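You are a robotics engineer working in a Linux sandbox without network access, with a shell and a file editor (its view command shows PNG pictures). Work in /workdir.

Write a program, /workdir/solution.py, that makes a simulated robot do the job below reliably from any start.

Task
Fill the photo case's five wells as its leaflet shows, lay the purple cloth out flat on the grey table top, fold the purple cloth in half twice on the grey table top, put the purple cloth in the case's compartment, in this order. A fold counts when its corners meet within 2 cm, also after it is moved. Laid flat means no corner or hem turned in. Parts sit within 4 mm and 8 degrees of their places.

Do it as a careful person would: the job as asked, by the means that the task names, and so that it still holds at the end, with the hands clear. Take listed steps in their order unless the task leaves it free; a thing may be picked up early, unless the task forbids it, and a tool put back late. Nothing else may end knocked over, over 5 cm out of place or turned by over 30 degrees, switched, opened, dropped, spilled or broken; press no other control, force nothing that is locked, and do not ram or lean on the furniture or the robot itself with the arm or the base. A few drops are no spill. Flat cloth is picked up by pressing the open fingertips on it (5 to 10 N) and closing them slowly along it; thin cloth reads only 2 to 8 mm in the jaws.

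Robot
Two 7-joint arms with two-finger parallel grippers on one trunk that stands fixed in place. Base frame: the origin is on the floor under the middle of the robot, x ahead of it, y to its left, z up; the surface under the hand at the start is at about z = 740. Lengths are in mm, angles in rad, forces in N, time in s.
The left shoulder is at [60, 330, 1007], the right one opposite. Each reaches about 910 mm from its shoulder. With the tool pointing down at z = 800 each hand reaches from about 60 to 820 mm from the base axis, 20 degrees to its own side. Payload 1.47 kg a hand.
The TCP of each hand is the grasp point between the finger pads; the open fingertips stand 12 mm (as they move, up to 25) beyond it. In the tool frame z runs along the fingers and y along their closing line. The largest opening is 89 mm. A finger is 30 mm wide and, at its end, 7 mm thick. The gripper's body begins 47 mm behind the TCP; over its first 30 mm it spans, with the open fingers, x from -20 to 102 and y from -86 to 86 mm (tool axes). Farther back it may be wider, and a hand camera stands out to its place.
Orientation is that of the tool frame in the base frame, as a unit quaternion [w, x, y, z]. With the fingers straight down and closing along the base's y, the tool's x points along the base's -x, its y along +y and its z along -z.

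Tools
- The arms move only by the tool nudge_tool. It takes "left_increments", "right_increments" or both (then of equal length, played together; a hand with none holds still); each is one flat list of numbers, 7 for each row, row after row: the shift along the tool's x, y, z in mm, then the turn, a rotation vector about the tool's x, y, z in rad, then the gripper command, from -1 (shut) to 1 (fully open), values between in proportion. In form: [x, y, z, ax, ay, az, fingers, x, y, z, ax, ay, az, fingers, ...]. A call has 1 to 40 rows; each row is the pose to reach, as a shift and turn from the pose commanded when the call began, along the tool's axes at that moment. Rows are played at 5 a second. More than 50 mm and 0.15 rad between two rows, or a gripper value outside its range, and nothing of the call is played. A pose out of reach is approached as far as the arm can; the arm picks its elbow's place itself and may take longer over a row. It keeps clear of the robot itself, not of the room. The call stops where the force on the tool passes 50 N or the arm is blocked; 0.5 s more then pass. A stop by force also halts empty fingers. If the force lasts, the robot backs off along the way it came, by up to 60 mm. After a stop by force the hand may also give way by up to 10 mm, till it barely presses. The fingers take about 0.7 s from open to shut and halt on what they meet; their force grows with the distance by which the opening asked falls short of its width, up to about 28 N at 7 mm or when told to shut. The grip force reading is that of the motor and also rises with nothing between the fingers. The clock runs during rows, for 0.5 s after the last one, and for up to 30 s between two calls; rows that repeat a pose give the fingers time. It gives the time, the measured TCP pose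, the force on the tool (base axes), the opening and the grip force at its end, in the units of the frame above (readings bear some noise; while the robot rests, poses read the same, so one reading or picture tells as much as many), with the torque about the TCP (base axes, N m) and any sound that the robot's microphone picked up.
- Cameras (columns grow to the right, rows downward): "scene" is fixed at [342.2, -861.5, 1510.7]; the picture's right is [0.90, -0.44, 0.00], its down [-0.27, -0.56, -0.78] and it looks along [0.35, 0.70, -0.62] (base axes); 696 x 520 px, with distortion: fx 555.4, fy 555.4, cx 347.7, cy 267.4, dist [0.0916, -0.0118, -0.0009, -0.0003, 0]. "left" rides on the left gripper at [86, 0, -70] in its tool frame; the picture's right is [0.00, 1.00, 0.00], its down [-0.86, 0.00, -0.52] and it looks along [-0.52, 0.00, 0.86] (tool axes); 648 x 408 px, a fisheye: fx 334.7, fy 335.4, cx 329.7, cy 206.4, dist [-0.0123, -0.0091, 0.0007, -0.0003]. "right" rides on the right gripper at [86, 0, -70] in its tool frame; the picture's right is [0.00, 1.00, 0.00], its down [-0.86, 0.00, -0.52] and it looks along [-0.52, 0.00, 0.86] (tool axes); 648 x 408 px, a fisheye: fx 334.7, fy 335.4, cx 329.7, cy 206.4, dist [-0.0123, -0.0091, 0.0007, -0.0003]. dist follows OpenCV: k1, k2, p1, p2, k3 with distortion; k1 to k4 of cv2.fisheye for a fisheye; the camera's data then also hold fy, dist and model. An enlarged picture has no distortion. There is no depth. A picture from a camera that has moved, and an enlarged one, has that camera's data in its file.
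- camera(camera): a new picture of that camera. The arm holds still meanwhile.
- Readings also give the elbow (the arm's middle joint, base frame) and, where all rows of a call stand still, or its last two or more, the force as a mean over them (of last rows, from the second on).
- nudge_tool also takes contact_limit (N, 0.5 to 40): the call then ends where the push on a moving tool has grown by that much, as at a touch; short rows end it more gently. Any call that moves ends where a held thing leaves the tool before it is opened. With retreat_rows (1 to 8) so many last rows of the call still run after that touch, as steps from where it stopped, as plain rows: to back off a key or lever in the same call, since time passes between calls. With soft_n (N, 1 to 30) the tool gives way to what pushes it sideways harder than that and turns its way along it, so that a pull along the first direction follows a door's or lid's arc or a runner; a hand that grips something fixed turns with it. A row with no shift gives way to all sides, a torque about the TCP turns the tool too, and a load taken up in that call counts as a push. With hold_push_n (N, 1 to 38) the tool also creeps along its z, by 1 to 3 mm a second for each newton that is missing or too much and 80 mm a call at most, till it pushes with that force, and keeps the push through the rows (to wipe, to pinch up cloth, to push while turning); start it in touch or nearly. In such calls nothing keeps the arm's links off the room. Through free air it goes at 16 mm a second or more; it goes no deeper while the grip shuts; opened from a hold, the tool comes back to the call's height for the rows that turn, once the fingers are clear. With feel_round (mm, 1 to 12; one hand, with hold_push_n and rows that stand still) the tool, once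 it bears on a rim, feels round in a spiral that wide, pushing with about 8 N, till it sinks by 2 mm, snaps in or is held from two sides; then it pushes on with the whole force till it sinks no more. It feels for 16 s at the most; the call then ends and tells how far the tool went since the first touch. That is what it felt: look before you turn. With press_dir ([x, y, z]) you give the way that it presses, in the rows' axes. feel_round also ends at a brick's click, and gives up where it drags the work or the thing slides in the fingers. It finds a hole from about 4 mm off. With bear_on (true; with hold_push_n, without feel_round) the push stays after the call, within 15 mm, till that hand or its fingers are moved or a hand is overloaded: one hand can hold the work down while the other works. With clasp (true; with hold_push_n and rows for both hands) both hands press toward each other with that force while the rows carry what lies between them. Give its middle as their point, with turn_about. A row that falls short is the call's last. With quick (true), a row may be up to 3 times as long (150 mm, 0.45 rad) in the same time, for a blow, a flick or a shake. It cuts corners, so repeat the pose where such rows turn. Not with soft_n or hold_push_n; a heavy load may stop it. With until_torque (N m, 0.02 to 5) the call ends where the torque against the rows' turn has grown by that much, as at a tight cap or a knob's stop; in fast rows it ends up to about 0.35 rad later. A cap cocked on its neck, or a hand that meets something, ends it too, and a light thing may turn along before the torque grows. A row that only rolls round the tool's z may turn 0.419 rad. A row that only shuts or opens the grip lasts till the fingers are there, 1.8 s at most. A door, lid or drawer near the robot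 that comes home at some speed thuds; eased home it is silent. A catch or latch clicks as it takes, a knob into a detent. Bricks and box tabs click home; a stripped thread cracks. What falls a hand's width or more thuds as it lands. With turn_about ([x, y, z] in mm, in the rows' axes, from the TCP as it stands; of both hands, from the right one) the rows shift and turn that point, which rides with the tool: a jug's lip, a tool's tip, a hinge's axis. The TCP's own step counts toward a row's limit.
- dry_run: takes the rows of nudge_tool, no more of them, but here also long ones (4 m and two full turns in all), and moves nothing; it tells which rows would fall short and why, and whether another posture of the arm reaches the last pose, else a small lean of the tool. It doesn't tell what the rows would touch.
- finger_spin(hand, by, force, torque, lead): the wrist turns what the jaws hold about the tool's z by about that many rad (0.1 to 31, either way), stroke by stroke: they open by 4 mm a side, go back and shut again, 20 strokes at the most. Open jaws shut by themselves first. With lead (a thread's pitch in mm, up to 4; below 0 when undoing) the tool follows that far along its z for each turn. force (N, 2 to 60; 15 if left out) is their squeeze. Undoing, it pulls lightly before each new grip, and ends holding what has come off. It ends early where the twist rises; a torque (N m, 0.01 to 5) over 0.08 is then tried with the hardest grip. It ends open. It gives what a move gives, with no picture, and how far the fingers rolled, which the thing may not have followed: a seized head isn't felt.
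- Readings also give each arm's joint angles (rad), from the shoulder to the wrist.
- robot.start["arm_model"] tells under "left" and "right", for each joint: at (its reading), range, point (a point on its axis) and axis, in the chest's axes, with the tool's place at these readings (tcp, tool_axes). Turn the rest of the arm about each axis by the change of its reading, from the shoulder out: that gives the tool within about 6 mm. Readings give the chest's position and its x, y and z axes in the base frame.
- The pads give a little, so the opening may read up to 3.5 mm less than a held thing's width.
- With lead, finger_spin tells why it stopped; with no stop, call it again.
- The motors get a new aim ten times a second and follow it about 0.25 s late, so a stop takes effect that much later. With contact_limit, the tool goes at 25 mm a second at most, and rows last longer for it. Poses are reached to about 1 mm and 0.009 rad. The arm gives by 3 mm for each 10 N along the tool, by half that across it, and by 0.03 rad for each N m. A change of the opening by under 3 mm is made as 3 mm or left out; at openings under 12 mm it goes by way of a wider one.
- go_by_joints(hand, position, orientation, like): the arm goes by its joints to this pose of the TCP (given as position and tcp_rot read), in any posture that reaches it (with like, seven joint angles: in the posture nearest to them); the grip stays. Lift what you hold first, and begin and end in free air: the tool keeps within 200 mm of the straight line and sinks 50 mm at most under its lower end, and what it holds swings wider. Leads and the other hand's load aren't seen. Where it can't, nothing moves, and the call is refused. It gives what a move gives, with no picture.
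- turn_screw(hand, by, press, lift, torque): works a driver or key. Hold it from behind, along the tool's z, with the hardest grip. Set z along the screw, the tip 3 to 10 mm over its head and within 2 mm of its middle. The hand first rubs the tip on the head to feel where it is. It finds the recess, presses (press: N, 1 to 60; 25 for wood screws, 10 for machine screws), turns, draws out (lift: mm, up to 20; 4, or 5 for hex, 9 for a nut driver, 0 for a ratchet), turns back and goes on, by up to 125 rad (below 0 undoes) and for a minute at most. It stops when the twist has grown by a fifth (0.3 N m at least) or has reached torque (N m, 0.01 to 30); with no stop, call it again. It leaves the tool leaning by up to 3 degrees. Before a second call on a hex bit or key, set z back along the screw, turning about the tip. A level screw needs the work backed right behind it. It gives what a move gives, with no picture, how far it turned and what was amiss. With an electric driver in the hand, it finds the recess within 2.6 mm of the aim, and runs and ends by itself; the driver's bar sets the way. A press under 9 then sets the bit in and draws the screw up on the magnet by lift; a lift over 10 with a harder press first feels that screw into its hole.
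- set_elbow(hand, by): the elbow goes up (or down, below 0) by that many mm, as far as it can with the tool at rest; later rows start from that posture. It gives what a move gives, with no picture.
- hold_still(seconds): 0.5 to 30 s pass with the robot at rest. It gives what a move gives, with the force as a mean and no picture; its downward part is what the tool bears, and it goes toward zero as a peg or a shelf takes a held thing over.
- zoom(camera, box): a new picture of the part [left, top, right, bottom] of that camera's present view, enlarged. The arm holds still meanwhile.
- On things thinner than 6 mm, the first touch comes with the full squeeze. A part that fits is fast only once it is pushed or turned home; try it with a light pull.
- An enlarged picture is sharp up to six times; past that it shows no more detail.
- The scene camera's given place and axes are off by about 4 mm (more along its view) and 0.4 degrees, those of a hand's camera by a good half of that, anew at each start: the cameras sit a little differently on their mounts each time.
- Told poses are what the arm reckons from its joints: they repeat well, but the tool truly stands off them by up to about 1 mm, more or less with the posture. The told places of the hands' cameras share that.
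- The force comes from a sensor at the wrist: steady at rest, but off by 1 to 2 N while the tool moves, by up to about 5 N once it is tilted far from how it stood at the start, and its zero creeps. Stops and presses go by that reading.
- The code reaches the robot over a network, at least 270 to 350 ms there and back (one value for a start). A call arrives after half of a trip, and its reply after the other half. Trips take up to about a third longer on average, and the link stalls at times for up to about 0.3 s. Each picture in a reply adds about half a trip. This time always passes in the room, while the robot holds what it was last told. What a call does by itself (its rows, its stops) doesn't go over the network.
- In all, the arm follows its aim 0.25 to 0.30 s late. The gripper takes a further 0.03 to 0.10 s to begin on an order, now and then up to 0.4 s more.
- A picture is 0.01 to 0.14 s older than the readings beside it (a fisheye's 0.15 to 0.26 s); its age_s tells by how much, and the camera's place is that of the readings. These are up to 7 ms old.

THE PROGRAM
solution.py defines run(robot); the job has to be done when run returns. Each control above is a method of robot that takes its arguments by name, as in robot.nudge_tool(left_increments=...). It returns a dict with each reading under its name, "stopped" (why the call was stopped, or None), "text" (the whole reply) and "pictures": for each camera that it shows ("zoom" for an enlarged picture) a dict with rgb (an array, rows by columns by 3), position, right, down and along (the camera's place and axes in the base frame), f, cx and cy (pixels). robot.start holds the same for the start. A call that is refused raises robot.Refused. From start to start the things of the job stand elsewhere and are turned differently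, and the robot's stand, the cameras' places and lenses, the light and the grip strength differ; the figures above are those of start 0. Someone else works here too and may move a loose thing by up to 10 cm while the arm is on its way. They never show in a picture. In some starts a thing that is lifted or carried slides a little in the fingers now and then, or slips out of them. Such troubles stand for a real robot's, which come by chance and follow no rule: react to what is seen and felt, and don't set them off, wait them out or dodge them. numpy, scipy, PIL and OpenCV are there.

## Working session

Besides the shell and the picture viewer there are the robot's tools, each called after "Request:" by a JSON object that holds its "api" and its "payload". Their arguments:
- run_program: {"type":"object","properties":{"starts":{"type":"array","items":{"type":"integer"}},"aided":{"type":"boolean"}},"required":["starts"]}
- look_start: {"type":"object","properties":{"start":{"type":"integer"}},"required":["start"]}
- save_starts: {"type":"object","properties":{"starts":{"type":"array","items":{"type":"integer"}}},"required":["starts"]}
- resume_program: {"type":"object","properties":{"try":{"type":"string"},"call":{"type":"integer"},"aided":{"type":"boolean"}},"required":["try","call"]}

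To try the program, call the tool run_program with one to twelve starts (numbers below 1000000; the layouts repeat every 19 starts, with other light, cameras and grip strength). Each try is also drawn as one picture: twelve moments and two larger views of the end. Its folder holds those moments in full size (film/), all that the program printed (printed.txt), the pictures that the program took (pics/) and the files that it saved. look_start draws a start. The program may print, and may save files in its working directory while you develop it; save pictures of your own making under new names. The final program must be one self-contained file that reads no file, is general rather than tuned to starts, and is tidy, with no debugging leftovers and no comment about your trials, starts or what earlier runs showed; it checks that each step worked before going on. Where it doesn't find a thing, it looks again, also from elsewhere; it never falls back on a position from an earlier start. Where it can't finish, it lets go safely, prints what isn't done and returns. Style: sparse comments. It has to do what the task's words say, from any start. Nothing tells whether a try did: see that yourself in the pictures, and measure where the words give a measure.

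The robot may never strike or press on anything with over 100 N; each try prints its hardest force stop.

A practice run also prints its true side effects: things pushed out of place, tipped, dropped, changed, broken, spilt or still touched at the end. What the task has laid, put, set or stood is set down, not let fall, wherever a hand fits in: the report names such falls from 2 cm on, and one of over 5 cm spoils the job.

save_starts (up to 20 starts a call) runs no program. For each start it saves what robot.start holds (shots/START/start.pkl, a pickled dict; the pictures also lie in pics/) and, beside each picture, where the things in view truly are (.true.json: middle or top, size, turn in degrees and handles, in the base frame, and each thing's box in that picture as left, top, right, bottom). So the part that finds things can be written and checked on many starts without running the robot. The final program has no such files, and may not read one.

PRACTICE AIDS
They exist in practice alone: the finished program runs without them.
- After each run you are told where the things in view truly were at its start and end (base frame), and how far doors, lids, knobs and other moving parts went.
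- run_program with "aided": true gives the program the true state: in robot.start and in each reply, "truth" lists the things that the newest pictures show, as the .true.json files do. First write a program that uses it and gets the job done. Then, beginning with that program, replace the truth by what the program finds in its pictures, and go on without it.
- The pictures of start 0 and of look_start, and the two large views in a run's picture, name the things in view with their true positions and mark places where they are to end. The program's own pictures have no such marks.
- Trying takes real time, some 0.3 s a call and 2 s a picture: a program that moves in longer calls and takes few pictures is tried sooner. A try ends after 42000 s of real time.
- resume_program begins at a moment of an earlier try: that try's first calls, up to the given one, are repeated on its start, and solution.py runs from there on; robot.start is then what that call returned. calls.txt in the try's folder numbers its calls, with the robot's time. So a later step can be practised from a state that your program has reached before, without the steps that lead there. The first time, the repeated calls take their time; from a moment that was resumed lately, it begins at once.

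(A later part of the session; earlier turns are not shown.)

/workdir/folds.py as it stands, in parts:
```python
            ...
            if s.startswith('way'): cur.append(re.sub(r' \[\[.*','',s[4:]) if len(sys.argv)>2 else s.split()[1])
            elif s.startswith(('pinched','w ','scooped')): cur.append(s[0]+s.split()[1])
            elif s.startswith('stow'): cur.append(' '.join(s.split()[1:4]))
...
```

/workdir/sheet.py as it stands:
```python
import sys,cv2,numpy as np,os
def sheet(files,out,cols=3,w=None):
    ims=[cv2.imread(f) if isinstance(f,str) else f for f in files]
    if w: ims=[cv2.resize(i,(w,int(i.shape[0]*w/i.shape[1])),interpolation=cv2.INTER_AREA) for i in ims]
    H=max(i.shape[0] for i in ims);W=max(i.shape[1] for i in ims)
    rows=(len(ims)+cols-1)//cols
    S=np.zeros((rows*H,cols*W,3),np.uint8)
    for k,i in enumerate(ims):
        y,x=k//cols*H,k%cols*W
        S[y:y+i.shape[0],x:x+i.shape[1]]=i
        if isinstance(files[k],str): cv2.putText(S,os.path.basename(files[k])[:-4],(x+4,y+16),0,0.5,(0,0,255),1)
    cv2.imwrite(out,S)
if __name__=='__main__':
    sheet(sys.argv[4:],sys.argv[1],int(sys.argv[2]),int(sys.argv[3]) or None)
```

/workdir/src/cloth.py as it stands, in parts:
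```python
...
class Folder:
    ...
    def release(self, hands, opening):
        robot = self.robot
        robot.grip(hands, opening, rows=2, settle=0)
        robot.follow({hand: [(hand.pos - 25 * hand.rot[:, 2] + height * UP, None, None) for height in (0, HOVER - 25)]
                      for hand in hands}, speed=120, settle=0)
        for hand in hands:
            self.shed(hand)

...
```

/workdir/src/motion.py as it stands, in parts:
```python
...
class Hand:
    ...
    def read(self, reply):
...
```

Request:
{"api": "run_program", "payload": {"starts": [69,70,71,72,73,74,75,77,80,81,83,85], "aided": true}}

```text
start 69: the program ran to its end; ended at 542 s after 188 calls; force stops 0; side effects: none; picture: runs/048_start69/film.png
truly, at the start (base frame, mm): orange photo case middle [577.0, -225.0, 753.0], turned -87.0 degrees; puck light middle [574.0, -439.0, 765.0], turned -93.0 degrees; macro lens middle [325.0, -426.0, 768.0], turned -93.0 degrees; ball head middle [392.0, -359.0, 754.0], turned 61.0 degrees; putty pot middle [511.0, -459.0, 767.0], turned -149.0 degrees; lens spray middle [453.0, -441.0, 780.0], turned 13.0 degrees; purple cloth middle [387.0, 87.0, 759.0], its own corners [[386.0, 209.0, 741.0], [445.0, 94.0, 741.0], [340.0, 42.0, 763.0], [365.0, -2.0, 762.0]], 22% lying open; grey table top top [649.0, -60.0, 740.0], turned 90.0 degrees; case's compartment top [633.0, -222.0, 745.0], turned -87.0 degrees; narrow plywood board middle [456.0, -433.0, 744.0], turned -93.0 degrees; cross coupler middle [595.0, -585.0, 753.0], turned -45.0 degrees; photo kit leaflet middle [870.0, -230.0, 873.0], turned -92.0 degrees
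truly, at the end (base frame, mm): orange photo case middle [577.0, -225.0, 753.0], turned -87.0 degrees; puck light middle [574.0, -439.0, 765.0], turned -93.0 degrees; macro lens middle [325.0, -426.0, 768.0], turned -93.0 degrees; ball head middle [392.0, -359.0, 754.0], turned 61.0 degrees; putty pot middle [511.0, -459.0, 767.0], turned -149.0 degrees; lens spray middle [453.0, -441.0, 780.0], turned 13.0 degrees; purple cloth middle [473.0, 94.0, 742.0], its own corners [[355.0, 229.0, 741.0], [358.0, 227.0, 742.0], [434.0, -78.0, 741.0], [435.0, -78.0, 741.0]], 48% lying open; grey table top top [649.0, -60.0, 740.0], turned 90.0 degrees; case's compartment top [633.0, -222.0, 745.0], turned -87.0 degrees; narrow plywood board middle [456.0, -433.0, 744.0], turned -93.0 degrees
Stopped: CAP. Not done: fold the cloth again, put the cloth in the compartment.

start 70: the program ran to its end; ended at 548 s after 195 calls; force stops 0; side effects: none; picture: runs/048_start70/film.png
truly, at the start (base frame, mm): orange photo case middle [437.0, -180.0, 753.0], turned -95.0 degrees; puck light middle [522.0, -393.0, 765.0], turned -111.0 degrees; macro lens middle [273.0, -375.0, 768.0], turned -90.0 degrees; ball head middle [337.0, -375.0, 777.0], turned -90.0 degrees; putty pot middle [448.0, -403.0, 767.0], turned -139.0 degrees; lens spray middle [362.0, -307.0, 762.0], turned -140.0 degrees; purple cloth middle [389.0, 92.0, 757.0], its own corners [[389.0, 211.0, 741.0], [443.0, 95.0, 741.0], [311.0, -6.0, 789.0], [334.0, 15.0, 753.0]], 22% lying open; grey table top top [599.0, -10.0, 740.0], turned 90.0 degrees; case's compartment top [493.0, -184.0, 745.0], turned -95.0 degrees; narrow plywood board middle [405.0, -375.0, 744.0], turned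 -90.0 degrees
truly, at the end (base frame, mm): orange photo case middle [437.0, -180.0, 753.0], turned -95.0 degrees; puck light middle [522.0, -393.0, 765.0], turned -111.0 degrees; macro lens middle [273.0, -375.0, 768.0], turned -90.0 degrees; ball head middle [337.0, -375.0, 777.0], turned -90.0 degrees; putty pot middle [448.0, -403.0, 767.0], turned -139.0 degrees; lens spray middle [362.0, -307.0, 763.0], turned -140.0 degrees; purple cloth middle [539.0, 170.0, 748.0], its own corners [[478.0, 258.0, 754.0], [525.0, 166.0, 747.0], [411.0, 79.0, 746.0], [373.0, 185.0, 752.0]], 39% lying open; grey table top top [599.0, -10.0, 740.0], turned 90.0 degrees; case's compartment top [493.0, -184.0, 745.0], turned -95.0 degrees; narrow plywood board middle [405.0, -375.0, 744.0], turned -90.0 degrees; cross coupler middle [545.0, -535.0, 753.0], turned -45.0 degrees; nylon spacer middle [640.0, -530.0, 758.0], turned -90.0 degrees
Stopped: CAP. Not done: fill the wells.

start 71: the program ran to its end; ended at 558 s after 187 calls; force stops 0; side effects: none; picture: runs/048_start71/film.png
truly, at the start (base frame, mm): orange photo case middle [416.0, -238.0, 753.0], turned -91.0 degrees; puck light middle [525.0, -450.0, 765.0], turned -90.0 degrees; macro lens middle [273.0, -425.0, 768.0], turned -90.0 degrees; ball head middle [337.0, -425.0, 777.0], turned -90.0 degrees; putty pot middle [462.0, -397.0, 767.0], turned 8.0 degrees; lens spray middle [392.0, -425.0, 780.0], turned -90.0 degrees; purple cloth middle [358.0, 99.0, 761.0], its own corners [[374.0, 207.0, 741.0], [427.0, 87.0, 741.0], [259.0, -32.0, 764.0], [297.0, 83.0, 741.0]], 22% lying open; grey table top top [599.0, -60.0, 740.0], turned 90.0 degrees; case's compartment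 top [472.0, -239.0, 745.0], turned -91.0 degrees; narrow plywood board middle [405.0, -425.0, 744.0], turned -90.0 degrees; photo kit leaflet middle [815.0, -146.0, 873.0], turned -86.0 degrees; cross coupler middle [545.0, -585.0, 753.0], turned -45.0 degrees; nylon spacer middle [640.0, -580.0, 758.0], turned -90.0 degrees; roller post middle [715.0, -558.0, 760.0], turned -90.0 degrees
truly, at the end (base frame, mm): orange photo case middle [416.0, -238.0, 753.0], turned -91.0 degrees; puck light middle [525.0, -450.0, 765.0], turned -90.0 degrees; macro lens middle [273.0, -425.0, 768.0], turned -90.0 degrees; ball head middle [337.0, -425.0, 777.0], turned -90.0 degrees; putty pot middle [462.0, -397.0, 767.0], turned 8.0 degrees; lens spray middle [392.0, -425.0, 780.0], turned -90.0 degrees; purple cloth middle [440.0, 180.0, 752.0], its own corners [[445.0, 190.0, 741.0], [392.0, 223.0, 742.0], [471.0, 32.0, 741.0], [555.0, 61.0, 752.0]], 31% lying open; grey table top top [599.0, -60.0, 740.0], turned 90.0 degrees; case's compartment top [472.0, -239.0, 745.0], turned -91.0 degrees; narrow plywood board middle [405.0, -425.0, 744.0], turned -90.0 degrees; cross coupler middle [545.0, -585.0, 753.0], turned -45.0 degrees
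Stopped: CAP. Not done: put the cloth in the compartment.

start 72: the program ran to its end; ended at 570 s after 257 calls; force stops 0; side effects: none; picture: runs/048_start72/film.png
truly, at the start (base frame, mm): orange photo case middle [464.0, -128.0, 753.0], turned 73.0 degrees; puck light middle [507.0, -393.0, 765.0], turned 83.0 degrees; macro lens middle [275.0, -355.0, 768.0], turned -94.0 degrees; ball head middle [338.0, -359.0, 777.0], turned -94.0 degrees; putty pot middle [435.0, -331.0, 767.0], turned 94.0 degrees; lens spray middle [400.0, -385.0, 780.0], turned -83.0 degrees; purple cloth middle [334.0, 171.0, 757.0], its own corners [[360.0, 288.0, 741.0], [392.0, 157.0, 740.0], [214.0, 107.0, 767.0], [235.0, 119.0, 741.0]], 27% lying open; grey table top top [598.0, -10.0, 740.0], turned 90.0 degrees; case's compartment top [411.0, -112.0, 745.0], turned 73.0 degrees; narrow plywood board middle [406.0, -364.0, 744.0], turned -94.0 degrees; nylon spacer middle [640.0, -530.0, 758.0], turned -90.0 degrees; cross coupler middle [545.0, -535.0, 753.0], turned -45.0 degrees; roller post middle [715.0, -508.0, 760.0], turned -90.0 degrees; nylon spacer middle [640.0, -560.0, 758.0], turned -90.0 degrees; roller post middle [715.0, -556.0, 760.0], turned -90.0 degrees; pin rack middle [640.0, -575.0, 747.0], turned -90.0 degrees
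truly, at the end (base frame, mm): orange photo case middle [464.0, -129.0, 753.0], turned 73.0 degrees; puck light middle [507.0, -393.0, 765.0], turned 83.0 degrees; macro lens middle [275.0, -355.0, 768.0], turned -94.0 degrees; ball head middle [338.0, -359.0, 777.0], turned -94.0 degrees; putty pot middle [435.0, -331.0, 767.0], turned 94.0 degrees; lens spray middle [400.0, -385.0, 780.0], turned -83.0 degrees; purple cloth middle [410.0, 222.0, 742.0], its own corners [[429.0, 407.0, 741.0], [438.0, 407.0, 741.0], [253.0, 122.0, 748.0], [258.0, 132.0, 745.0]], 50% lying open; grey table top top [598.0, -10.0, 740.0], turned 90.0 degrees; case's compartment top [411.0, -112.0, 745.0], turned 73.0 degrees
Stopped: the cloth would not lie flat. Not done: lay the cloth flat, fold the cloth, fold the cloth again, put the cloth in the compartment.

start 73: the program ran to its end; ended at 558 s after 198 calls; force stops 0; side effects: none; picture: runs/048_start73/film.png
truly, at the start (base frame, mm): orange photo case middle [555.0, -127.0, 753.0], turned -6.0 degrees; puck light middle [572.0, -394.0, 765.0], turned -95.0 degrees; macro lens middle [323.0, -372.0, 768.0], turned -95.0 degrees; ball head middle [379.0, -342.0, 777.0], turned -60.0 degrees; putty pot middle [498.0, -388.0, 767.0], turned -95.0 degrees; lens spray middle [432.0, -392.0, 780.0], turned -73.0 degrees; purple cloth middle [402.0, 188.0, 758.0], its own corners [[429.0, 295.0, 741.0], [469.0, 169.0, 742.0], [283.0, 91.0, 741.0], [383.0, 119.0, 768.0]], 21% lying open; grey table top top [649.0, -10.0, 740.0], turned 90.0 degrees; case's compartment top [561.0, -72.0, 745.0], turned -6.0 degrees; narrow plywood board middle [455.0, -384.0, 744.0], turned -95.0 degrees
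truly, at the end (base frame, mm): orange photo case middle [555.0, -127.0, 753.0], turned -6.0 degrees; puck light middle [572.0, -394.0, 765.0], turned -95.0 degrees; macro lens middle [323.0, -372.0, 768.0], turned -95.0 degrees; ball head middle [379.0, -342.0, 777.0], turned -60.0 degrees; putty pot middle [498.0, -388.0, 767.0], turned -95.0 degrees; lens spray middle [432.0, -392.0, 780.0], turned -73.0 degrees; purple cloth middle [445.0, 170.0, 742.0], its own corners [[611.0, 250.0, 743.0], [289.0, 252.0, 756.0], [274.0, 248.0, 741.0], [618.0, 246.0, 741.0]], 49% lying open; grey table top top [649.0, -10.0, 740.0], turned 90.0 degrees; case's compartment top [561.0, -72.0, 745.0], turned -6.0 degrees; narrow plywood board middle [455.0, -384.0, 744.0], turned -95.0 degrees; cross coupler middle [595.0, -535.0, 753.0], turned -45.0 degrees
Stopped: CAP. Not done: fold the cloth again, put the cloth in the compartment.

start 74: the program ran to its end; ended at 549 s after 202 calls; force stops 0; side effects: none; picture: runs/048_start74/film.png
truly, at the start (base frame, mm): orange photo case middle [557.0, -100.0, 753.0], turned -78.0 degrees; puck light middle [578.0, -294.0, 765.0], turned 83.0 degrees; macro lens middle [323.0, -325.0, 768.0], turned -90.0 degrees; ball head middle [387.0, -325.0, 777.0], turned -90.0 degrees; putty pot middle [442.0, -264.0, 756.0], turned -174.0 degrees; lens spray middle [472.0, -341.0, 780.0], turned -49.0 degrees; purple cloth middle [453.0, 97.0, 759.0], its own corners [[447.0, 213.0, 741.0], [514.0, 94.0, 742.0], [367.0, -1.0, 741.0], [404.0, 4.0, 796.0]], 22% lying open; grey table top top [648.0, 40.0, 740.0], turned 90.0 degrees; case's compartment top [612.0, -88.0, 745.0], turned -78.0 degrees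; narrow plywood board middle [455.0, -325.0, 744.0], turned -90.0 degrees; cross coupler middle [595.0, -485.0, 753.0], turned -45.0 degrees
truly, at the end (base frame, mm): orange photo case middle [557.0, -100.0, 753.0], turned -78.0 degrees; puck light middle [578.0, -294.0, 765.0], turned 83.0 degrees; macro lens middle [323.0, -325.0, 768.0], turned -90.0 degrees; ball head middle [387.0, -325.0, 777.0], turned -90.0 degrees; putty pot middle [442.0, -264.0, 756.0], turned -174.0 degrees; lens spray middle [472.0, -341.0, 780.0], turned -49.0 degrees; purple cloth middle [488.0, 248.0, 741.0], its own corners [[717.0, 328.0, 741.0], [407.0, 440.0, 741.0], [259.0, 167.0, 741.0], [571.0, 24.0, 751.0]], 98% lying open; grey table top top [648.0, 40.0, 740.0], turned 90.0 degrees; case's compartment top [612.0, -88.0, 745.0], turned -78.0 degrees; narrow plywood board middle [455.0, -325.0, 744.0], turned -90.0 degrees; cross coupler middle [595.0, -485.0, 753.0], turned -45.0 degrees; nylon spacer middle [690.0, -480.0, 758.0], turned -90.0 degrees; teal gear motor middle [595.0, -586.0, 758.0], turned -90.0 degrees
Stopped: CAP. Not done: lay the cloth flat, fold the cloth, fold the cloth again, put the cloth in the compartment.

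start 75: the program ran to its end; ended at 528 s after 184 calls; force stops 0; side effects: none; picture: runs/048_start75/film.png
truly, at the start (base frame, mm): orange photo case middle [560.0, -205.0, 753.0], turned -80.0 degrees; puck light middle [673.0, -425.0, 765.0], turned -90.0 degrees; macro lens middle [423.0, -425.0, 768.0], turned -90.0 degrees; ball head middle [503.0, -445.0, 777.0], turned -176.0 degrees; putty pot middle [599.0, -436.0, 767.0], turned -134.0 degrees; lens spray middle [525.0, -399.0, 780.0], turned -179.0 degrees; purple cloth middle [487.0, 62.0, 758.0], its own corners [[499.0, 198.0, 741.0], [534.0, 68.0, 741.0], [380.0, 5.0, 761.0], [390.0, 9.0, 741.0]], 23% lying open; grey table top top [749.0, -60.0, 740.0], turned 90.0 degrees; case's compartment top [616.0, -196.0, 745.0], turned -80.0 degrees; narrow plywood board middle [555.0, -425.0, 744.0], turned -90.0 degrees
truly, at the end (base frame, mm): orange photo case middle [560.0, -205.0, 753.0], turned -80.0 degrees; puck light middle [673.0, -425.0, 765.0], turned -90.0 degrees; macro lens middle [423.0, -425.0, 768.0], turned -90.0 degrees; ball head middle [503.0, -445.0, 777.0], turned -176.0 degrees; putty pot middle [599.0, -436.0, 767.0], turned -134.0 degrees; lens spray middle [525.0, -399.0, 780.0], turned -179.0 degrees; purple cloth middle [529.0, 115.0, 743.0], its own corners [[448.0, 284.0, 745.0], [443.0, 264.0, 752.0], [446.0, -39.0, 746.0], [446.0, -45.0, 744.0]], 50% lying open; grey table top top [749.0, -60.0, 740.0], turned 90.0 degrees; case's compartment top [616.0, -196.0, 745.0], turned -80.0 degrees; narrow plywood board middle [555.0, -425.0, 744.0], turned -90.0 degrees
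Stopped: CAP. Not done: fold the cloth again, put the cloth in the compartment.

start 77: the program ran to its end; ended at 542 s after 192 calls; force stops 0; side effects: none; picture: runs/048_start77/film.png
truly, at the start (base frame, mm): orange photo case middle [571.0, -289.0, 753.0], turned -99.0 degrees; puck light middle [624.0, -537.0, 765.0], turned -96.0 degrees; macro lens middle [376.0, -512.0, 768.0], turned -96.0 degrees; ball head middle [439.0, -519.0, 777.0], turned -96.0 degrees; putty pot middle [551.0, -530.0, 767.0], turned -96.0 degrees; lens spray middle [494.0, -524.0, 780.0], turned -96.0 degrees; purple cloth middle [436.0, -91.0, 761.0], its own corners [[423.0, 28.0, 741.0], [506.0, -63.0, 741.0], [377.0, -218.0, 740.0], [378.0, -183.0, 752.0]], 22% lying open; grey table top top [699.0, -160.0, 740.0], turned 90.0 degrees; case's compartment top [627.0, -297.0, 745.0], turned -99.0 degrees; narrow plywood board middle [507.0, -525.0, 744.0], turned -96.0 degrees; cross coupler middle [645.0, -685.0, 753.0], turned -45.0 degrees; nylon spacer middle [740.0, -680.0, 758.0], turned -90.0 degrees; nylon spacer middle [740.0, -710.0, 758.0], turned -90.0 degrees; teal gear motor middle [645.0, -786.0, 758.0], turned -90.0 degrees
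truly, at the end (base frame, mm): orange photo case middle [571.0, -289.0, 753.0], turned -99.0 degrees; puck light middle [624.0, -537.0, 765.0], turned -96.0 degrees; macro lens middle [376.0, -512.0, 768.0], turned -96.0 degrees; ball head middle [439.0, -519.0, 777.0], turned -96.0 degrees; putty pot middle [551.0, -530.0, 767.0], turned -96.0 degrees; lens spray middle [494.0, -524.0, 780.0], turned -96.0 degrees; purple cloth middle [456.0, 73.0, 741.0], its own corners [[286.0, -93.0, 741.0], [286.0, 249.0, 748.0], [627.0, 238.0, 746.0], [622.0, -103.0, 750.0]], 99% lying open; grey table top top [699.0, -160.0, 740.0], turned 90.0 degrees; case's compartment top [627.0, -297.0, 745.0], turned -99.0 degrees; narrow plywood board middle [507.0, -525.0, 744.0], turned -96.0 degrees
Stopped: CAP. Not done: lay the cloth flat, fold the cloth, fold the cloth again, put the cloth in the compartment.

start 80: the program ran to its end; ended at 459 s after 148 calls; force stops 0; side effects: none; picture: runs/048_start80/film.png
truly, at the start (base frame, mm): orange photo case middle [520.0, -154.0, 753.0], turned -93.0 degrees; puck light middle [528.0, -390.0, 765.0], turned -93.0 degrees; macro lens middle [278.0, -377.0, 768.0], turned -93.0 degrees; ball head middle [342.0, -380.0, 777.0], turned -93.0 degrees; putty pot middle [454.0, -386.0, 767.0], turned -93.0 degrees; lens spray middle [378.0, -309.0, 751.0], turned 177.0 degrees; purple cloth middle [398.0, 168.0, 758.0], its own corners [[426.0, 287.0, 741.0], [479.0, 178.0, 741.0], [343.0, 120.0, 761.0], [383.0, 94.0, 757.0]], 23% lying open; grey table top top [599.0, -10.0, 740.0], turned 90.0 degrees; case's compartment top [576.0, -157.0, 745.0], turned -93.0 degrees; narrow plywood board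 middle [410.0, -384.0, 744.0], turned -93.0 degrees; cross coupler middle [545.0, -535.0, 753.0], turned -45.0 degrees; nylon spacer middle [640.0, -530.0, 758.0], turned -90.0 degrees; photo kit leaflet middle [844.0, -202.0, 873.0], turned -88.0 degrees; nylon spacer middle [640.0, -560.0, 758.0], turned -90.0 degrees; roller post middle [715.0, -508.0, 760.0], turned -90.0 degrees
truly, at the end (base frame, mm): orange photo case middle [520.0, -154.0, 753.0], turned -93.0 degrees; puck light middle [528.0, -390.0, 765.0], turned -93.0 degrees; macro lens middle [278.0, -377.0, 768.0], turned -93.0 degrees; ball head middle [342.0, -380.0, 777.0], turned -93.0 degrees; putty pot middle [454.0, -386.0, 767.0], turned -93.0 degrees; lens spray middle [378.0, -309.0, 751.0], turned 177.0 degrees; purple cloth middle [419.0, 199.0, 742.0], its own corners [[504.0, -3.0, 741.0], [595.0, 330.0, 741.0], [309.0, 408.0, 756.0], [213.0, 80.0, 746.0]], 94% lying open; grey table top top [599.0, -10.0, 740.0], turned 90.0 degrees; case's compartment top [576.0, -157.0, 745.0], turned -93.0 degrees; narrow plywood board middle [410.0, -384.0, 744.0], turned -93.0 degrees; cross coupler middle [545.0, -535.0, 753.0], turned -45.0 degrees; nylon spacer middle [640.0, -530.0, 758.0], turned -90.0 degrees
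Stopped: CAP. Not done: lay the cloth flat, fold the cloth, fold the cloth again, put the cloth in the compartment.

start 81: the program ran to its end; ended at 558 s after 189 calls; force stops 0; side effects: none; picture: runs/048_start81/film.png
truly, at the start (base frame, mm): orange photo case middle [382.0, -108.0, 753.0], turned 10.0 degrees; puck light middle [524.0, -384.0, 765.0], turned -105.0 degrees; macro lens middle [278.0, -398.0, 768.0], turned -89.0 degrees; ball head middle [353.0, -347.0, 777.0], turned 7.0 degrees; putty pot middle [453.0, -371.0, 767.0], turned -89.0 degrees; lens spray middle [396.0, -372.0, 780.0], turned -89.0 degrees; purple cloth middle [376.0, 159.0, 761.0], its own corners [[392.0, 261.0, 741.0], [427.0, 128.0, 741.0], [279.0, 91.0, 769.0], [278.0, 98.0, 741.0]], 24% lying open; grey table top top [599.0, -10.0, 740.0], turned 90.0 degrees; case's compartment top [372.0, -53.0, 745.0], turned 10.0 degrees; narrow plywood board middle [409.0, -372.0, 744.0], turned -89.0 degrees; photo kit leaflet middle [811.0, -215.0, 873.0], turned -98.0 degrees
truly, at the end (base frame, mm): orange photo case middle [382.0, -108.0, 753.0], turned 10.0 degrees; puck light middle [524.0, -384.0, 765.0], turned -105.0 degrees; macro lens middle [278.0, -398.0, 768.0], turned -89.0 degrees; ball head middle [353.0, -347.0, 777.0], turned 7.0 degrees; putty pot middle [453.0, -371.0, 767.0], turned -89.0 degrees; lens spray middle [396.0, -372.0, 780.0], turned -89.0 degrees; purple cloth middle [521.0, 180.0, 751.0], its own corners [[645.0, 98.0, 741.0], [492.0, 212.0, 740.0], [369.0, 298.0, 749.0], [391.0, 197.0, 768.0]], 32% lying open; grey table top top [599.0, -10.0, 740.0], turned 90.0 degrees; case's compartment top [372.0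, -53.0, 745.0], turned 10.0 degrees; narrow plywood board middle [409.0, -372.0, 744.0], turned -89.0 degrees; cross coupler middle [545.0, -535.0, 753.0], turned -45.0 degrees; nylon spacer middle [640.0, -530.0, 758.0], turned -90.0 degrees
Stopped: CAP. Not done: lay the cloth flat, fold the cloth, fold the cloth again, put the cloth in the compartment.

start 83: the program ran to its end; ended at 565 s after 192 calls; force stops 0; side effects: none; picture: runs/048_start83/film.png
truly, at the start (base frame, mm): orange photo case middle [445.0, -109.0, 753.0], turned -45.0 degrees; puck light middle [519.0, -400.0, 765.0], turned 2.0 degrees; macro lens middle [275.0, -394.0, 768.0], turned 136.0 degrees; ball head middle [337.0, -375.0, 777.0], turned -90.0 degrees; putty pot middle [438.0, -408.0, 767.0], turned 1.0 degrees; lens spray middle [410.0, -364.0, 780.0], turned -70.0 degrees; purple cloth middle [377.0, 144.0, 759.0], its own corners [[387.0, 256.0, 741.0], [435.0, 139.0, 741.0], [269.0, 68.0, 741.0], [364.0, 52.0, 782.0]], 23% lying open; grey table top top [599.0, -10.0, 740.0], turned 90.0 degrees; case's compartment top [485.0, -70.0, 745.0], turned -45.0 degrees; narrow plywood board middle [405.0, -375.0, 744.0], turned -90.0 degrees; photo kit leaflet middle [845.0, -100.0, 873.0], turned -90.0 degrees; nylon spacer middle [640.0, -530.0, 758.0], turned -90.0 degrees; roller post middle [715.0, -508.0, 760.0], turned -90.0 degrees; cross coupler middle [545.0, -535.0, 753.0], turned -45.0 degrees; nylon spacer middle [640.0, -560.0, 758.0], turned -90.0 degrees; roller post middle [715.0, -556.0, 760.0], turned -90.0 degrees
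truly, at the end (base frame, mm): orange photo case middle [445.0, -109.0, 753.0], turned -45.0 degrees; puck light middle [519.0, -400.0, 765.0], turned 2.0 degrees; macro lens middle [275.0, -394.0, 768.0], turned 136.0 degrees; ball head middle [337.0, -375.0, 777.0], turned -90.0 degrees; putty pot middle [438.0, -408.0, 767.0], turned 1.0 degrees; lens spray middle [410.0, -364.0, 780.0], turned -70.0 degrees; purple cloth middle [361.0, 154.0, 746.0], its own corners [[458.0, 216.0, 746.0], [385.0, 201.0, 740.0], [456.0, 219.0, 741.0], [459.0, 215.0, 746.0]], 25% lying open; grey table top top [599.0, -10.0, 740.0], turned 90.0 degrees; case's compartment top [485.0, -70.0, 745.0], turned -45.0 degrees; narrow plywood board middle [405.0, -375.0, 744.0], turned -90.0 degrees; cross coupler middle [545.0, -535.0, 753.0], turned -45.0 degrees; nylon spacer middle [640.0, -530.0, 758.0], turned -90.0 degrees
truly, parts that move: brown pizza box left lid wing turns from 90 (shut) to 0 (open) degrees: 0 at the start, 0 to 0 on the way, 0 at the end; brown pizza box lid flap turns from 90 (shut) to 0 (open) degrees: 0 at the start, 0 to 0 on the way, 0 at the end; brown pizza box lid turns from 90 (shut) to 0 (open) degrees: 0 at the start, 0 to 0 on the way, 0 at the end; brown pizza box right lid wing turns from 90 (shut) to 0 (open) degrees: 0 at the start, 0 to 0 on the way, 0 at the end; door lever turns from 0 (shut) to 40 (open) degrees: -0 at the start, -0 to -0 on the way, -0 at the end
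Stopped: CAP. Not done: fold the cloth again, put the cloth in the compartment.

start 85: the program ran to its end; ended at 556 s after 196 calls; force stops 0; side effects: none; picture: runs/048_start85/film.png
truly, at the start (base frame, mm): orange photo case middle [425.0, -301.0, 753.0], turned -75.0 degrees; puck light middle [523.0, -525.0, 765.0], turned -90.0 degrees; macro lens middle [279.0, -502.0, 768.0], turned -112.0 degrees; ball head middle [337.0, -525.0, 777.0], turned -90.0 degrees; putty pot middle [449.0, -525.0, 767.0], turned -90.0 degrees; lens spray middle [352.0, -456.0, 751.0], turned 137.0 degrees; purple cloth middle [388.0, 1.0, 760.0], its own corners [[395.0, 116.0, 741.0], [452.0, -10.0, 741.0], [312.0, -42.0, 741.0], [317.0, -38.0, 741.0]], 23% lying open; grey table top top [599.0, -160.0, 740.0], turned 90.0 degrees; case's compartment top [479.0, -286.0, 745.0], turned -75.0 degrees; narrow plywood board middle [405.0, -525.0, 744.0], turned -90.0 degrees; cross coupler middle [545.0, -685.0, 753.0], turned -45.0 degrees; nylon spacer middle [640.0, -680.0, 758.0], turned -90.0 degrees; nylon spacer middle [640.0, -710.0, 758.0], turned -90.0 degrees; roller post middle [715.0, -658.0, 760.0], turned -90.0 degrees; photo kit leaflet middle [821.0, -344.0, 873.0], turned -91.0 degrees; pin rack middle [640.0, -725.0, 747.0], turned -90.0 degrees
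truly, at the end (base frame, mm): orange photo case middle [425.0, -301.0, 753.0], turned -75.0 degrees; puck light middle [523.0, -525.0, 765.0], turned -90.0 degrees; macro lens middle [279.0, -502.0, 768.0], turned -112.0 degrees; ball head middle [337.0, -525.0, 777.0], turned -90.0 degrees; putty pot middle [449.0, -525.0, 767.0], turned -90.0 degrees; lens spray middle [352.0, -456.0, 751.0], turned 137.0 degrees; purple cloth middle [388.0, 23.0, 743.0], its own corners [[289.0, 68.0, 744.0], [285.0, 76.0, 748.0], [289.0, 83.0, 743.0], [294.0, 85.0, 742.0]], 26% lying open; grey table top top [599.0, -160.0, 740.0], turned 90.0 degrees; case's compartment top [479.0, -286.0, 745.0], turned -75.0 degrees; narrow plywood board middle [405.0, -525.0, 744.0], turned -90.0 degrees
Stopped: CAP. Not done: put the cloth in the compartment.
```

```bash
cd /workdir && python3 corners.py '048*' && sed -i "s/elif s.startswith(('pinched','w ','scooped'))/elif s.startswith(('pinched','w ','scooped','lifted','TENT'))/" folds.py && python3 folds.py '048*' | cut -c1-220
```

```text
== 048_start69
@40 same 89% L[0:->50^ 1:->10] T[2:->9 3:->11]
@54 same 100% L[1:10>7 2:9>4] T[0:50^>6^ 3:11>4]
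== 048_start70
@40 OVER 95% L[1:->21^ 2:->6] T[0:->6 3:->56]
@65 OVER 98% L[0:6>12^ 3:57>69] T[1:8^>9^ 2:4>5^]
@98 same 99% L[1:8^>11^ 2:4^>2] T[0:9^>5^ 3:68>8^]
== 048_start71
@56 OVER 87% L[1:->89 2:->32^] T[0:->4 3:->1]
@72 OVER 101% L[0:4>4^ 3:1>14^] T[1:89>5^ 2:32^>4]
== 048_start72
@40 OVER 97% L[1:->12 2:->10] T[0:->5 3:->3]
== 048_start73
@41 same 99% L[1:->3 2:->18^] T[0:->3 3:->4]
@60 same 101% L[0:3>6 3:4>7] T[1:3>4 2:18^>8]
@74 OVER 102% L[1:4>11^ 2:8>5] T[0:6>4 3:7>8^]
== 048_start74
@39 OVER 87% L[0:->9^ 1:->24] T[2:->7 3:->9]
@54 OVER 100% L[2:7>1 3:9>5^] T[0:9^>1 1:24>29]
@79 OVER 91% L[2:1>3 3:4^>2] T[0:1>31 1:27>26^]
@103 OVER 101% L[2:2>4^ 3:3>4^] T[0:29>2 1:29^>37]
@134 OVER 101% L[1:35>34^ 2:2^>4^] T[0:2>2^ 3:5^>4]
@158 OVER 101% L[0:3^>7^ 3:3>5^] T[1:21^>31 2:5^>2^]
@198 OVER 100% L[0:4^>4 3:4^>3^] T[1:30>32 2:3^>4]
== 048_start75
@71 OVER 92% L[1:->27 2:->29^] T[0:->3^ 3:->7]
@106 same 102% L[0:4>4 3:8>8] T[1:26^>11^ 2:31^>10^]
@129 same 103% L[0:5>3 3:8>7] T[1:9^>12^ 2:10^>8^]
== 048_start77
@57 OVER 89% L[0:->23^ 1:->35^] T[2:->7 3:->8]
@71 OVER 91% L[2:7>20 3:8>25] T[0:23^>6 1:35^>4^]
@95 OVER 90% L[2:22>5 3:26>11] T[0:6>6 1:1>2]
@113 same 93% L[0:6>20^ 1:2>23] T[2:5>2 3:11>5]
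@136 same 101% L[2:2>7 3:5>6] T[0:21^>0 1:23>1]
@165 OVER 101% L[0:2>3^ 1:0>11^] T[2:3>4^ 3:9>0^]
== 048_start80
@77 same 88% L[1:->25^ 2:->13^] T[0:->35^ 3:->7]
@93 same 89% L[0:35^>31^ 3:7>5] T[1:25^>27^ 2:13^>8]
@109 OVER 80% L[0:31^>5^ 1:27^>2^] T[2:8>1^ 3:5>4^]
@141 OVER 95% L[2:->3^ 3:->2^] T[0:->20 1:->20]
== 048_start81
@50 OVER 84% L[2:->2^ 3:->34] T[0:->62 1:->6^]
@80 OVER 89% L[1:->24^ 2:->15^] T[0:->1 3:->4]
@97 same 98% L[0:1>4^ 3:4>5] T[1:24^>2^ 2:15^>6^]
== 048_start83
@41 OVER 91% L[1:->34 2:->17^] T[0:->8 3:->7]
@66 OVER 82% L[2:10^>17^ 3:8>29] T[0:8>2 1:32>29^]
@82 OVER 101% L[0:2>6^ 1:29^>29^] T[2:17^>10 3:29>5]
@113 same 102% L[2:9^>5^ 3:3>3] T[0:3>4 1:17^>17^]
== 048_start85
@40 same 86% L[0:->30^ 1:->12] T[2:->2 3:->31^]
@55 same 86% L[1:12>37^ 2:2>20^] T[0:30^>17^ 3:31^>10]
@72 same 98% L[0:17^>16^ 3:10>9] T[1:37^>8^ 2:20^>2]
@106 OVER 100% L[0:7^>2 3:7>10^] T[1:7^>7 2:2>3^]
== 048_start69
F1@77 r7 1.3 p[2.4,2.4] l[2.4,2.4] w[2.4,2.4] >91 d[2,342,1,343,344,342] top754 o[168,170,336,345] 3 3 -6
  F2@93 3.8 T(13,11) p[2,2] l[2,2] >108 d[9,326,11,345,335,336] top753 o[167,168,331,339] 2 5 -6 o[167,168,331,339] 2 5 -6
  F2@110 3.9 T(13,11) p[2,2.4] l[2,2.4] >125 d[10,327,9,343,337,334] top753 o[166,169,327,339] 2 4 -7 o[166,169,327,339] 2 4 -7
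  F2@127 3.9 T(24,11) p[2,2.4] l[2,2.4] >142 d[9,326,10,343,335,334] top753 o[166,169,324,340] 3 4 -7 o[166,169,324,340] 3 4 -7
  F2@144 3.9 T(24,11) p[2.7,2.4] l[2.4,2.4] >159 d[5,329,4,336,333,332] top752 o[165,169,333,334] 2 2 -4 o[165,169,333,334] 2 2 -4
  F2@161 3.9 T(13,11) !left p[12.8,12.1] l[3.6,2.4] >176 d[5,327,2,332,331,328] top753 o[167,169,330,333] 2 2 -4 o[167,169,330,333] 2 2 -4
  F2@178 3.9 T(18,16)
STOPPED CAP
END 3 542.0
== 048_start70
F1@124 r9 1.3 E p[2.5,2.5] l[2.5,2.5] w[2.5,2.5] >139 d[25,331,4,347,352,327] top755 o[163,168,332,348] 2 4 -5
  F2@141 4.1 T(13,11) E p[2.9,4] l[2.9,2.9] w[2.9,2.5] >157 d[30,12,24,7,22,30] top771 o[167,168,170,182] 2 2 -7
    ST@158 0.0 right -89 E E s2.5 w[2.2] >177 d[26,16,16,5,13,27] top774 inside -2 o[167,170,171,179] 2 2 -5
STOPPED CAP
END 5 548.1
== 048_start71
F1@93 r7 1.3 E E p[2.4,2.4] l[2.4,2.4] w[2.4,2.4] >109 d[345,7,345,8,351,339] top750 o[168,169,339,347] 2 2 -4
  F2@111 2.8 T(18,16) p[2,2] l[2,2] >128 d[327,18,343,7,343,327] top756 o[166,167,322,336] 2 2 -7 o[166,167,322,336] 2 2 -7
  F2@130 2.9 T(18,11) E p[3.1,3.7] l[3.1,2.7] w[3.1,2.7] >147 d[20,28,10,14,11,32] top765 o[167,170,177,179] 3 2 -5
    ST@148 0.1 right -89 s0.0 >165 d[21,27,9,13,10,31] top765 inside 265 o[166,168,173,178] 3 3 -6
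    ST@169 0.0 right -89 s1.7 w[1.7]
STOPPED CAP
END 4 557.6
== 048_start72
F1@43 r4 0.9 p[2.2,2.2] l[2.2,2.2] w[2.2,2.2] >58 d[13,339,12,340,352,328] top753 o[167,168,338,342] 2 4 -4
  F2@60 5.2 T(18,11) p[2.2,1.9] l[2.2,1.9] >75 d[9,340,12,324,335,329] top758 o[165,169,321,333] 15 9 -15 o[165,169,321,333] 15 9 -15
STOPPED the cloth would not lie flat r25
END 1 569.8 r25
== 048_start73
F1@109 r9 1.8 E p[2.3,2.3] l[2.3,2.3] w[2.3,2.3] >124 d[336,16,343,4,344,335] top755 o[171,172,339,346] 2 3 -5
  F2@126 5.0 T(13,11) E p[2.6,2] l[2.6,2] >142 d[325,20,344,8,338,331] top756 o[169,170,333,344] 3 3 -7 o[169,170,333,344] 3 3 -7
  F2@144 5.2 T(18,11) p[3.3,2] l[3.3,2] >159 d[322,22,344,9,337,329] top756 o[168,171,330,344] 2 3 -7 o[168,171,330,344] 2 3 -7
  F2@161 5.2 T(24,11) p[3.3,2] l[3.3,2] >176 d[323,21,344,8,338,329] top756 o[168,170,330,344] 2 2 -6 o[168,170,330,344] 2 2 -6
  F2@178 5.2 T(18,11) p[2.6,2] l[2.6,2] >193 d[322,22,344,8,337,329] top756 o[167,170,331,344] 3 3 -6 o[167,170,331,344] 3 3 -6
  F2@195 5.2 T(18,16)
STOPPED CAP
END 3 557.8
== 048_start74
STOPPED CAP r14
END 1 548.5 r14
== 048_start75
F1@141 r11 1.5 E p[1.9,2.6] l[1.9,2.6] w[1.9,1.9] >156 d[7,342,1,345,345,342] top752 o[170,172,340,348] 2 3 -4
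  F2@158 3.9 T(24,11) p[1.9,0] >172 d[31,310,8,345,338,317] top757 o[166,168,339,344] 4 5 -7 o[166,168,339,344] 4 5 -7
  F2@174 4.0 T(24,11)
STOPPED CAP
END 3 528.2
== 048_start77
STOPPED CAP r13
END 1 541.3 r13
== 048_start80
STOPPED CAP r9
END 1 458.4 r9
== 048_start81
F1@135 r10 1.4 E p[2.5,2.5] l[2.5,2.5] w[2.5,2] >150 d[338,12,343,12,332,350] top751 o[166,169,338,348] 2 2 -2
  F2@152 4.8 T(13,11) E E E p[2.5,3.6] l[2.5,3.6] w[2,3.6] >170 d[40,13,18,42,52,18] top771 o[167,171,184,206] 12 5 -28 o[167,171,184,206] 12 5 -28
STOPPED CAP
END 1 557.6
== 048_start83
F1@143 r11 1.2 E E p[2.4,2.4] l[2.4,2.4] w[2.4,2.4] >161 d[337,18,345,3,346,337] top757 o[171,171,340,346] 2 3 -4
  F2@163 4.1 T(24,11) p[2.4,1.9] l[2.4,1.9] >178 d[321,22,345,11,335,331] top758 o[169,170,335,344] 2 2 -4 o[169,170,335,344] 2 2 -4
  F2@180 4.1 T(13,11)
STOPPED CAP
END 3 564.7
== 048_start85
F1@135 r10 0.7 p[2.3,2.3] l[2.3,2.3] w[2.3,2.3] >149 d[338,4,344,8,337,345] top750 o[168,169,338,342] 2 2 -6
  F2@151 2.4 T(18,16) p[2.3,2.1] l[2.3,2.1] >167 d[320,4,326,7,319,327] top754 o[167,167,322,327] 3 3 -3 o[167,167,322,327] 3 3 -3
  F2@169 2.4 T(18,16) E p[2.9,2.9] l[2.9,2.9] w[2.9,2.9] >186 d[10,9,5,18,15,14] top762 o[167,169,171,171] 2 2 -5
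    ST@187 0.0 right -73
STOPPED CAP
END 4 556.0
```

```bash
cd /workdir
python3 - <<'E'
import glob,re
for d in sorted(glob.glob('runs/048*')):
    L=open(d+'/log.txt').read().split('\n'); n=0; last=None
    for i,l in enumerate(L):
        if l.startswith('['): n=int(l[1:l.index(']')])
        if l.startswith('   true'): last=l
        if l.startswith('IRON'):
            j=next((k for k in range(i,len(L)) if L[k].startswith('survey')),None)
            if j is None: continue
            f=lambda l:[c[2]-740 for c in eval(l[8:l.index(']]')+2])]
            print(d[-2:],n,l.split(']] ')[1],'z',f(last),'>',f(L[j+1]),'diag',last.split(', ')[-2:],L[j+1].split(', ')[-2:], 'stop' if any('stopped' in x for x in L[i:j]) else '')
E
cat show.py
```

```text
69 54 [2.0] z [11, 1, 1, 1] > [3, 1, 1, 1] diag ['488', '465]'] ['489', '465]'] 
70 40 [-14.399999618530273] z [1, 19, 1, 1] > [1, 10, 1, 1] diag ['472', '393]'] ['475', '414]'] 
70 65 [-1.0, -7.800000190734863] z [15, 4, 12, 3] > [8, 4, 6, 3] diag ['474', '395]'] ['480', '395]'] 
70 98 [-2.200000047683716, -3.0, -22.600000381469727] z [9, 15, 2, 24] > [8, 12, -7, 19] diag ['482', '460]'] ['481', '470]'] 
71 72 [-5.0, -1.399999976158142] z [5, 9, 1, 18] > [5, 3, 1, 13] diag ['489', '467]'] ['490', '479]'] 
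73 41 [-6.0] z [1, 1, 25, 1] > [1, 1, 25, 1] diag ['478', '457]'] ['478', '457]'] 
73 74 [-8.399999618530273, -1.0] z [3, 17, 1, 12] > [3, 15, 1, 10] diag ['486', '459]'] ['487', '468]'] 
74 54 [-13.199999809265137] z [1, 1, 3, 15] > [1, 1, 3, 12] diag ['485', '443]'] ['485', '449]'] 
74 79 [-5.0] z [1, 17, 1, 1] > [1, 17, 1, 1] diag ['443', '438]'] ['443', '438]'] 
74 103 [2.0, -8.800000190734863] z [1, 1, 14, 14] > [1, 1, 6, 14] diag ['486', '441]'] ['488', '441]'] 
74 134 [-15.0] z [5, 18, 5, 1] > [4, 22, 5, 1] diag ['484', '447]'] ['485', '461]'] 
74 158 [-1.0, 1.0, -6.599999904632568] z [17, 1, 9, 13] > [8, 1, 6, 8] diag ['482', '445]'] ['488', '450]'] 
75 71 [1.0, 2.0, -2.0] z [9, 3, 17, 1] > [3, 8, 16, 1] diag ['435', '436]'] ['435', '443]'] 
75 106 [-4.0] z [1, 18, 4, 2] > [1, 17, 5, 2] diag ['478', '475]'] ['478', '476]'] 
75 129 [-4.199999809265137] z [1, 18, 4, 1] > [1, 10, 4, 1] diag ['478', '475]'] ['478', '480]'] 
77 71 [-3.0] z [1, 10, 2, 2] > [2, 3, 2, 2] diag ['447', '437]'] ['445', '442]'] 
77 113 [1.0] z [9, 1, 1, 1] > [9, 1, 1, 1] diag ['443', '466]'] ['443', '465]'] 
81 97 [-4.199999809265137, -3.0, -2.0] z [11, 15, 13, 2] > [3, 10, 10, 2] diag ['472', '470]'] ['481', '474]'] 
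83 41 [2.0] z [-7, 2, 4, 1] > [-6, 2, 12, 1] diag ['456', '416]'] ['463', '415]'] 
83 82 [-3.5999999046325684, -11.399999618530273] z [15, 16, 3, 1] > [1, 16, 4, 1] diag ['478', '444]'] ['480', '465]'] 
83 113 [-10.800000190734863, 1.0] z [1, 16, 6, 1] > [1, 13, 4, 1] diag ['485', '463]'] ['487', '473]'] 
85 72 [-4.400000095367432, -4.400000095367432] z [26, 12, 1, 1] > [16, 6, 1, 1] diag ['465', '460]'] ['478', '462]'] 
85 106 [-11.0, -2.200000047683716] z [1, 3, 12, 10] > [1, 3, 7, 9] diag ['480', '461]'] ['483', '468]'] 
"""show.py cols width RUN_start:n ..."""
import sys,pickle,cv2,numpy as np
from sheet import sheet
ims=[]
for a in sys.argv[3:]:
    r,n=a.split(':'); r,s=r.split('_'); q=pickle.load(open(f'runs/{int(r):03d}_start{s}/pk/{int(n):03d}.pkl','rb'))
    im=cv2.imdecode(q['rgb'],1)[:,:,::-1].copy(); cv2.putText(im,a,(5,24),0,.8,(0,0,255),2); ims.append(im)
sheet(ims,'v/a.png',int(sys.argv[1]),int(sys.argv[2]))
```

```bash
cd /workdir && python3 show.py 6 310 48_69:55 48_70:41 48_70:66 48_70:67 48_70:101 48_71:74 48_73:42 48_73:75 48_74:55 48_74:80 48_74:105 48_74:135 48_75:107 48_75:130 48_83:83 48_83:84 48_83:114 48_85:73
```

```text
(no output)
```

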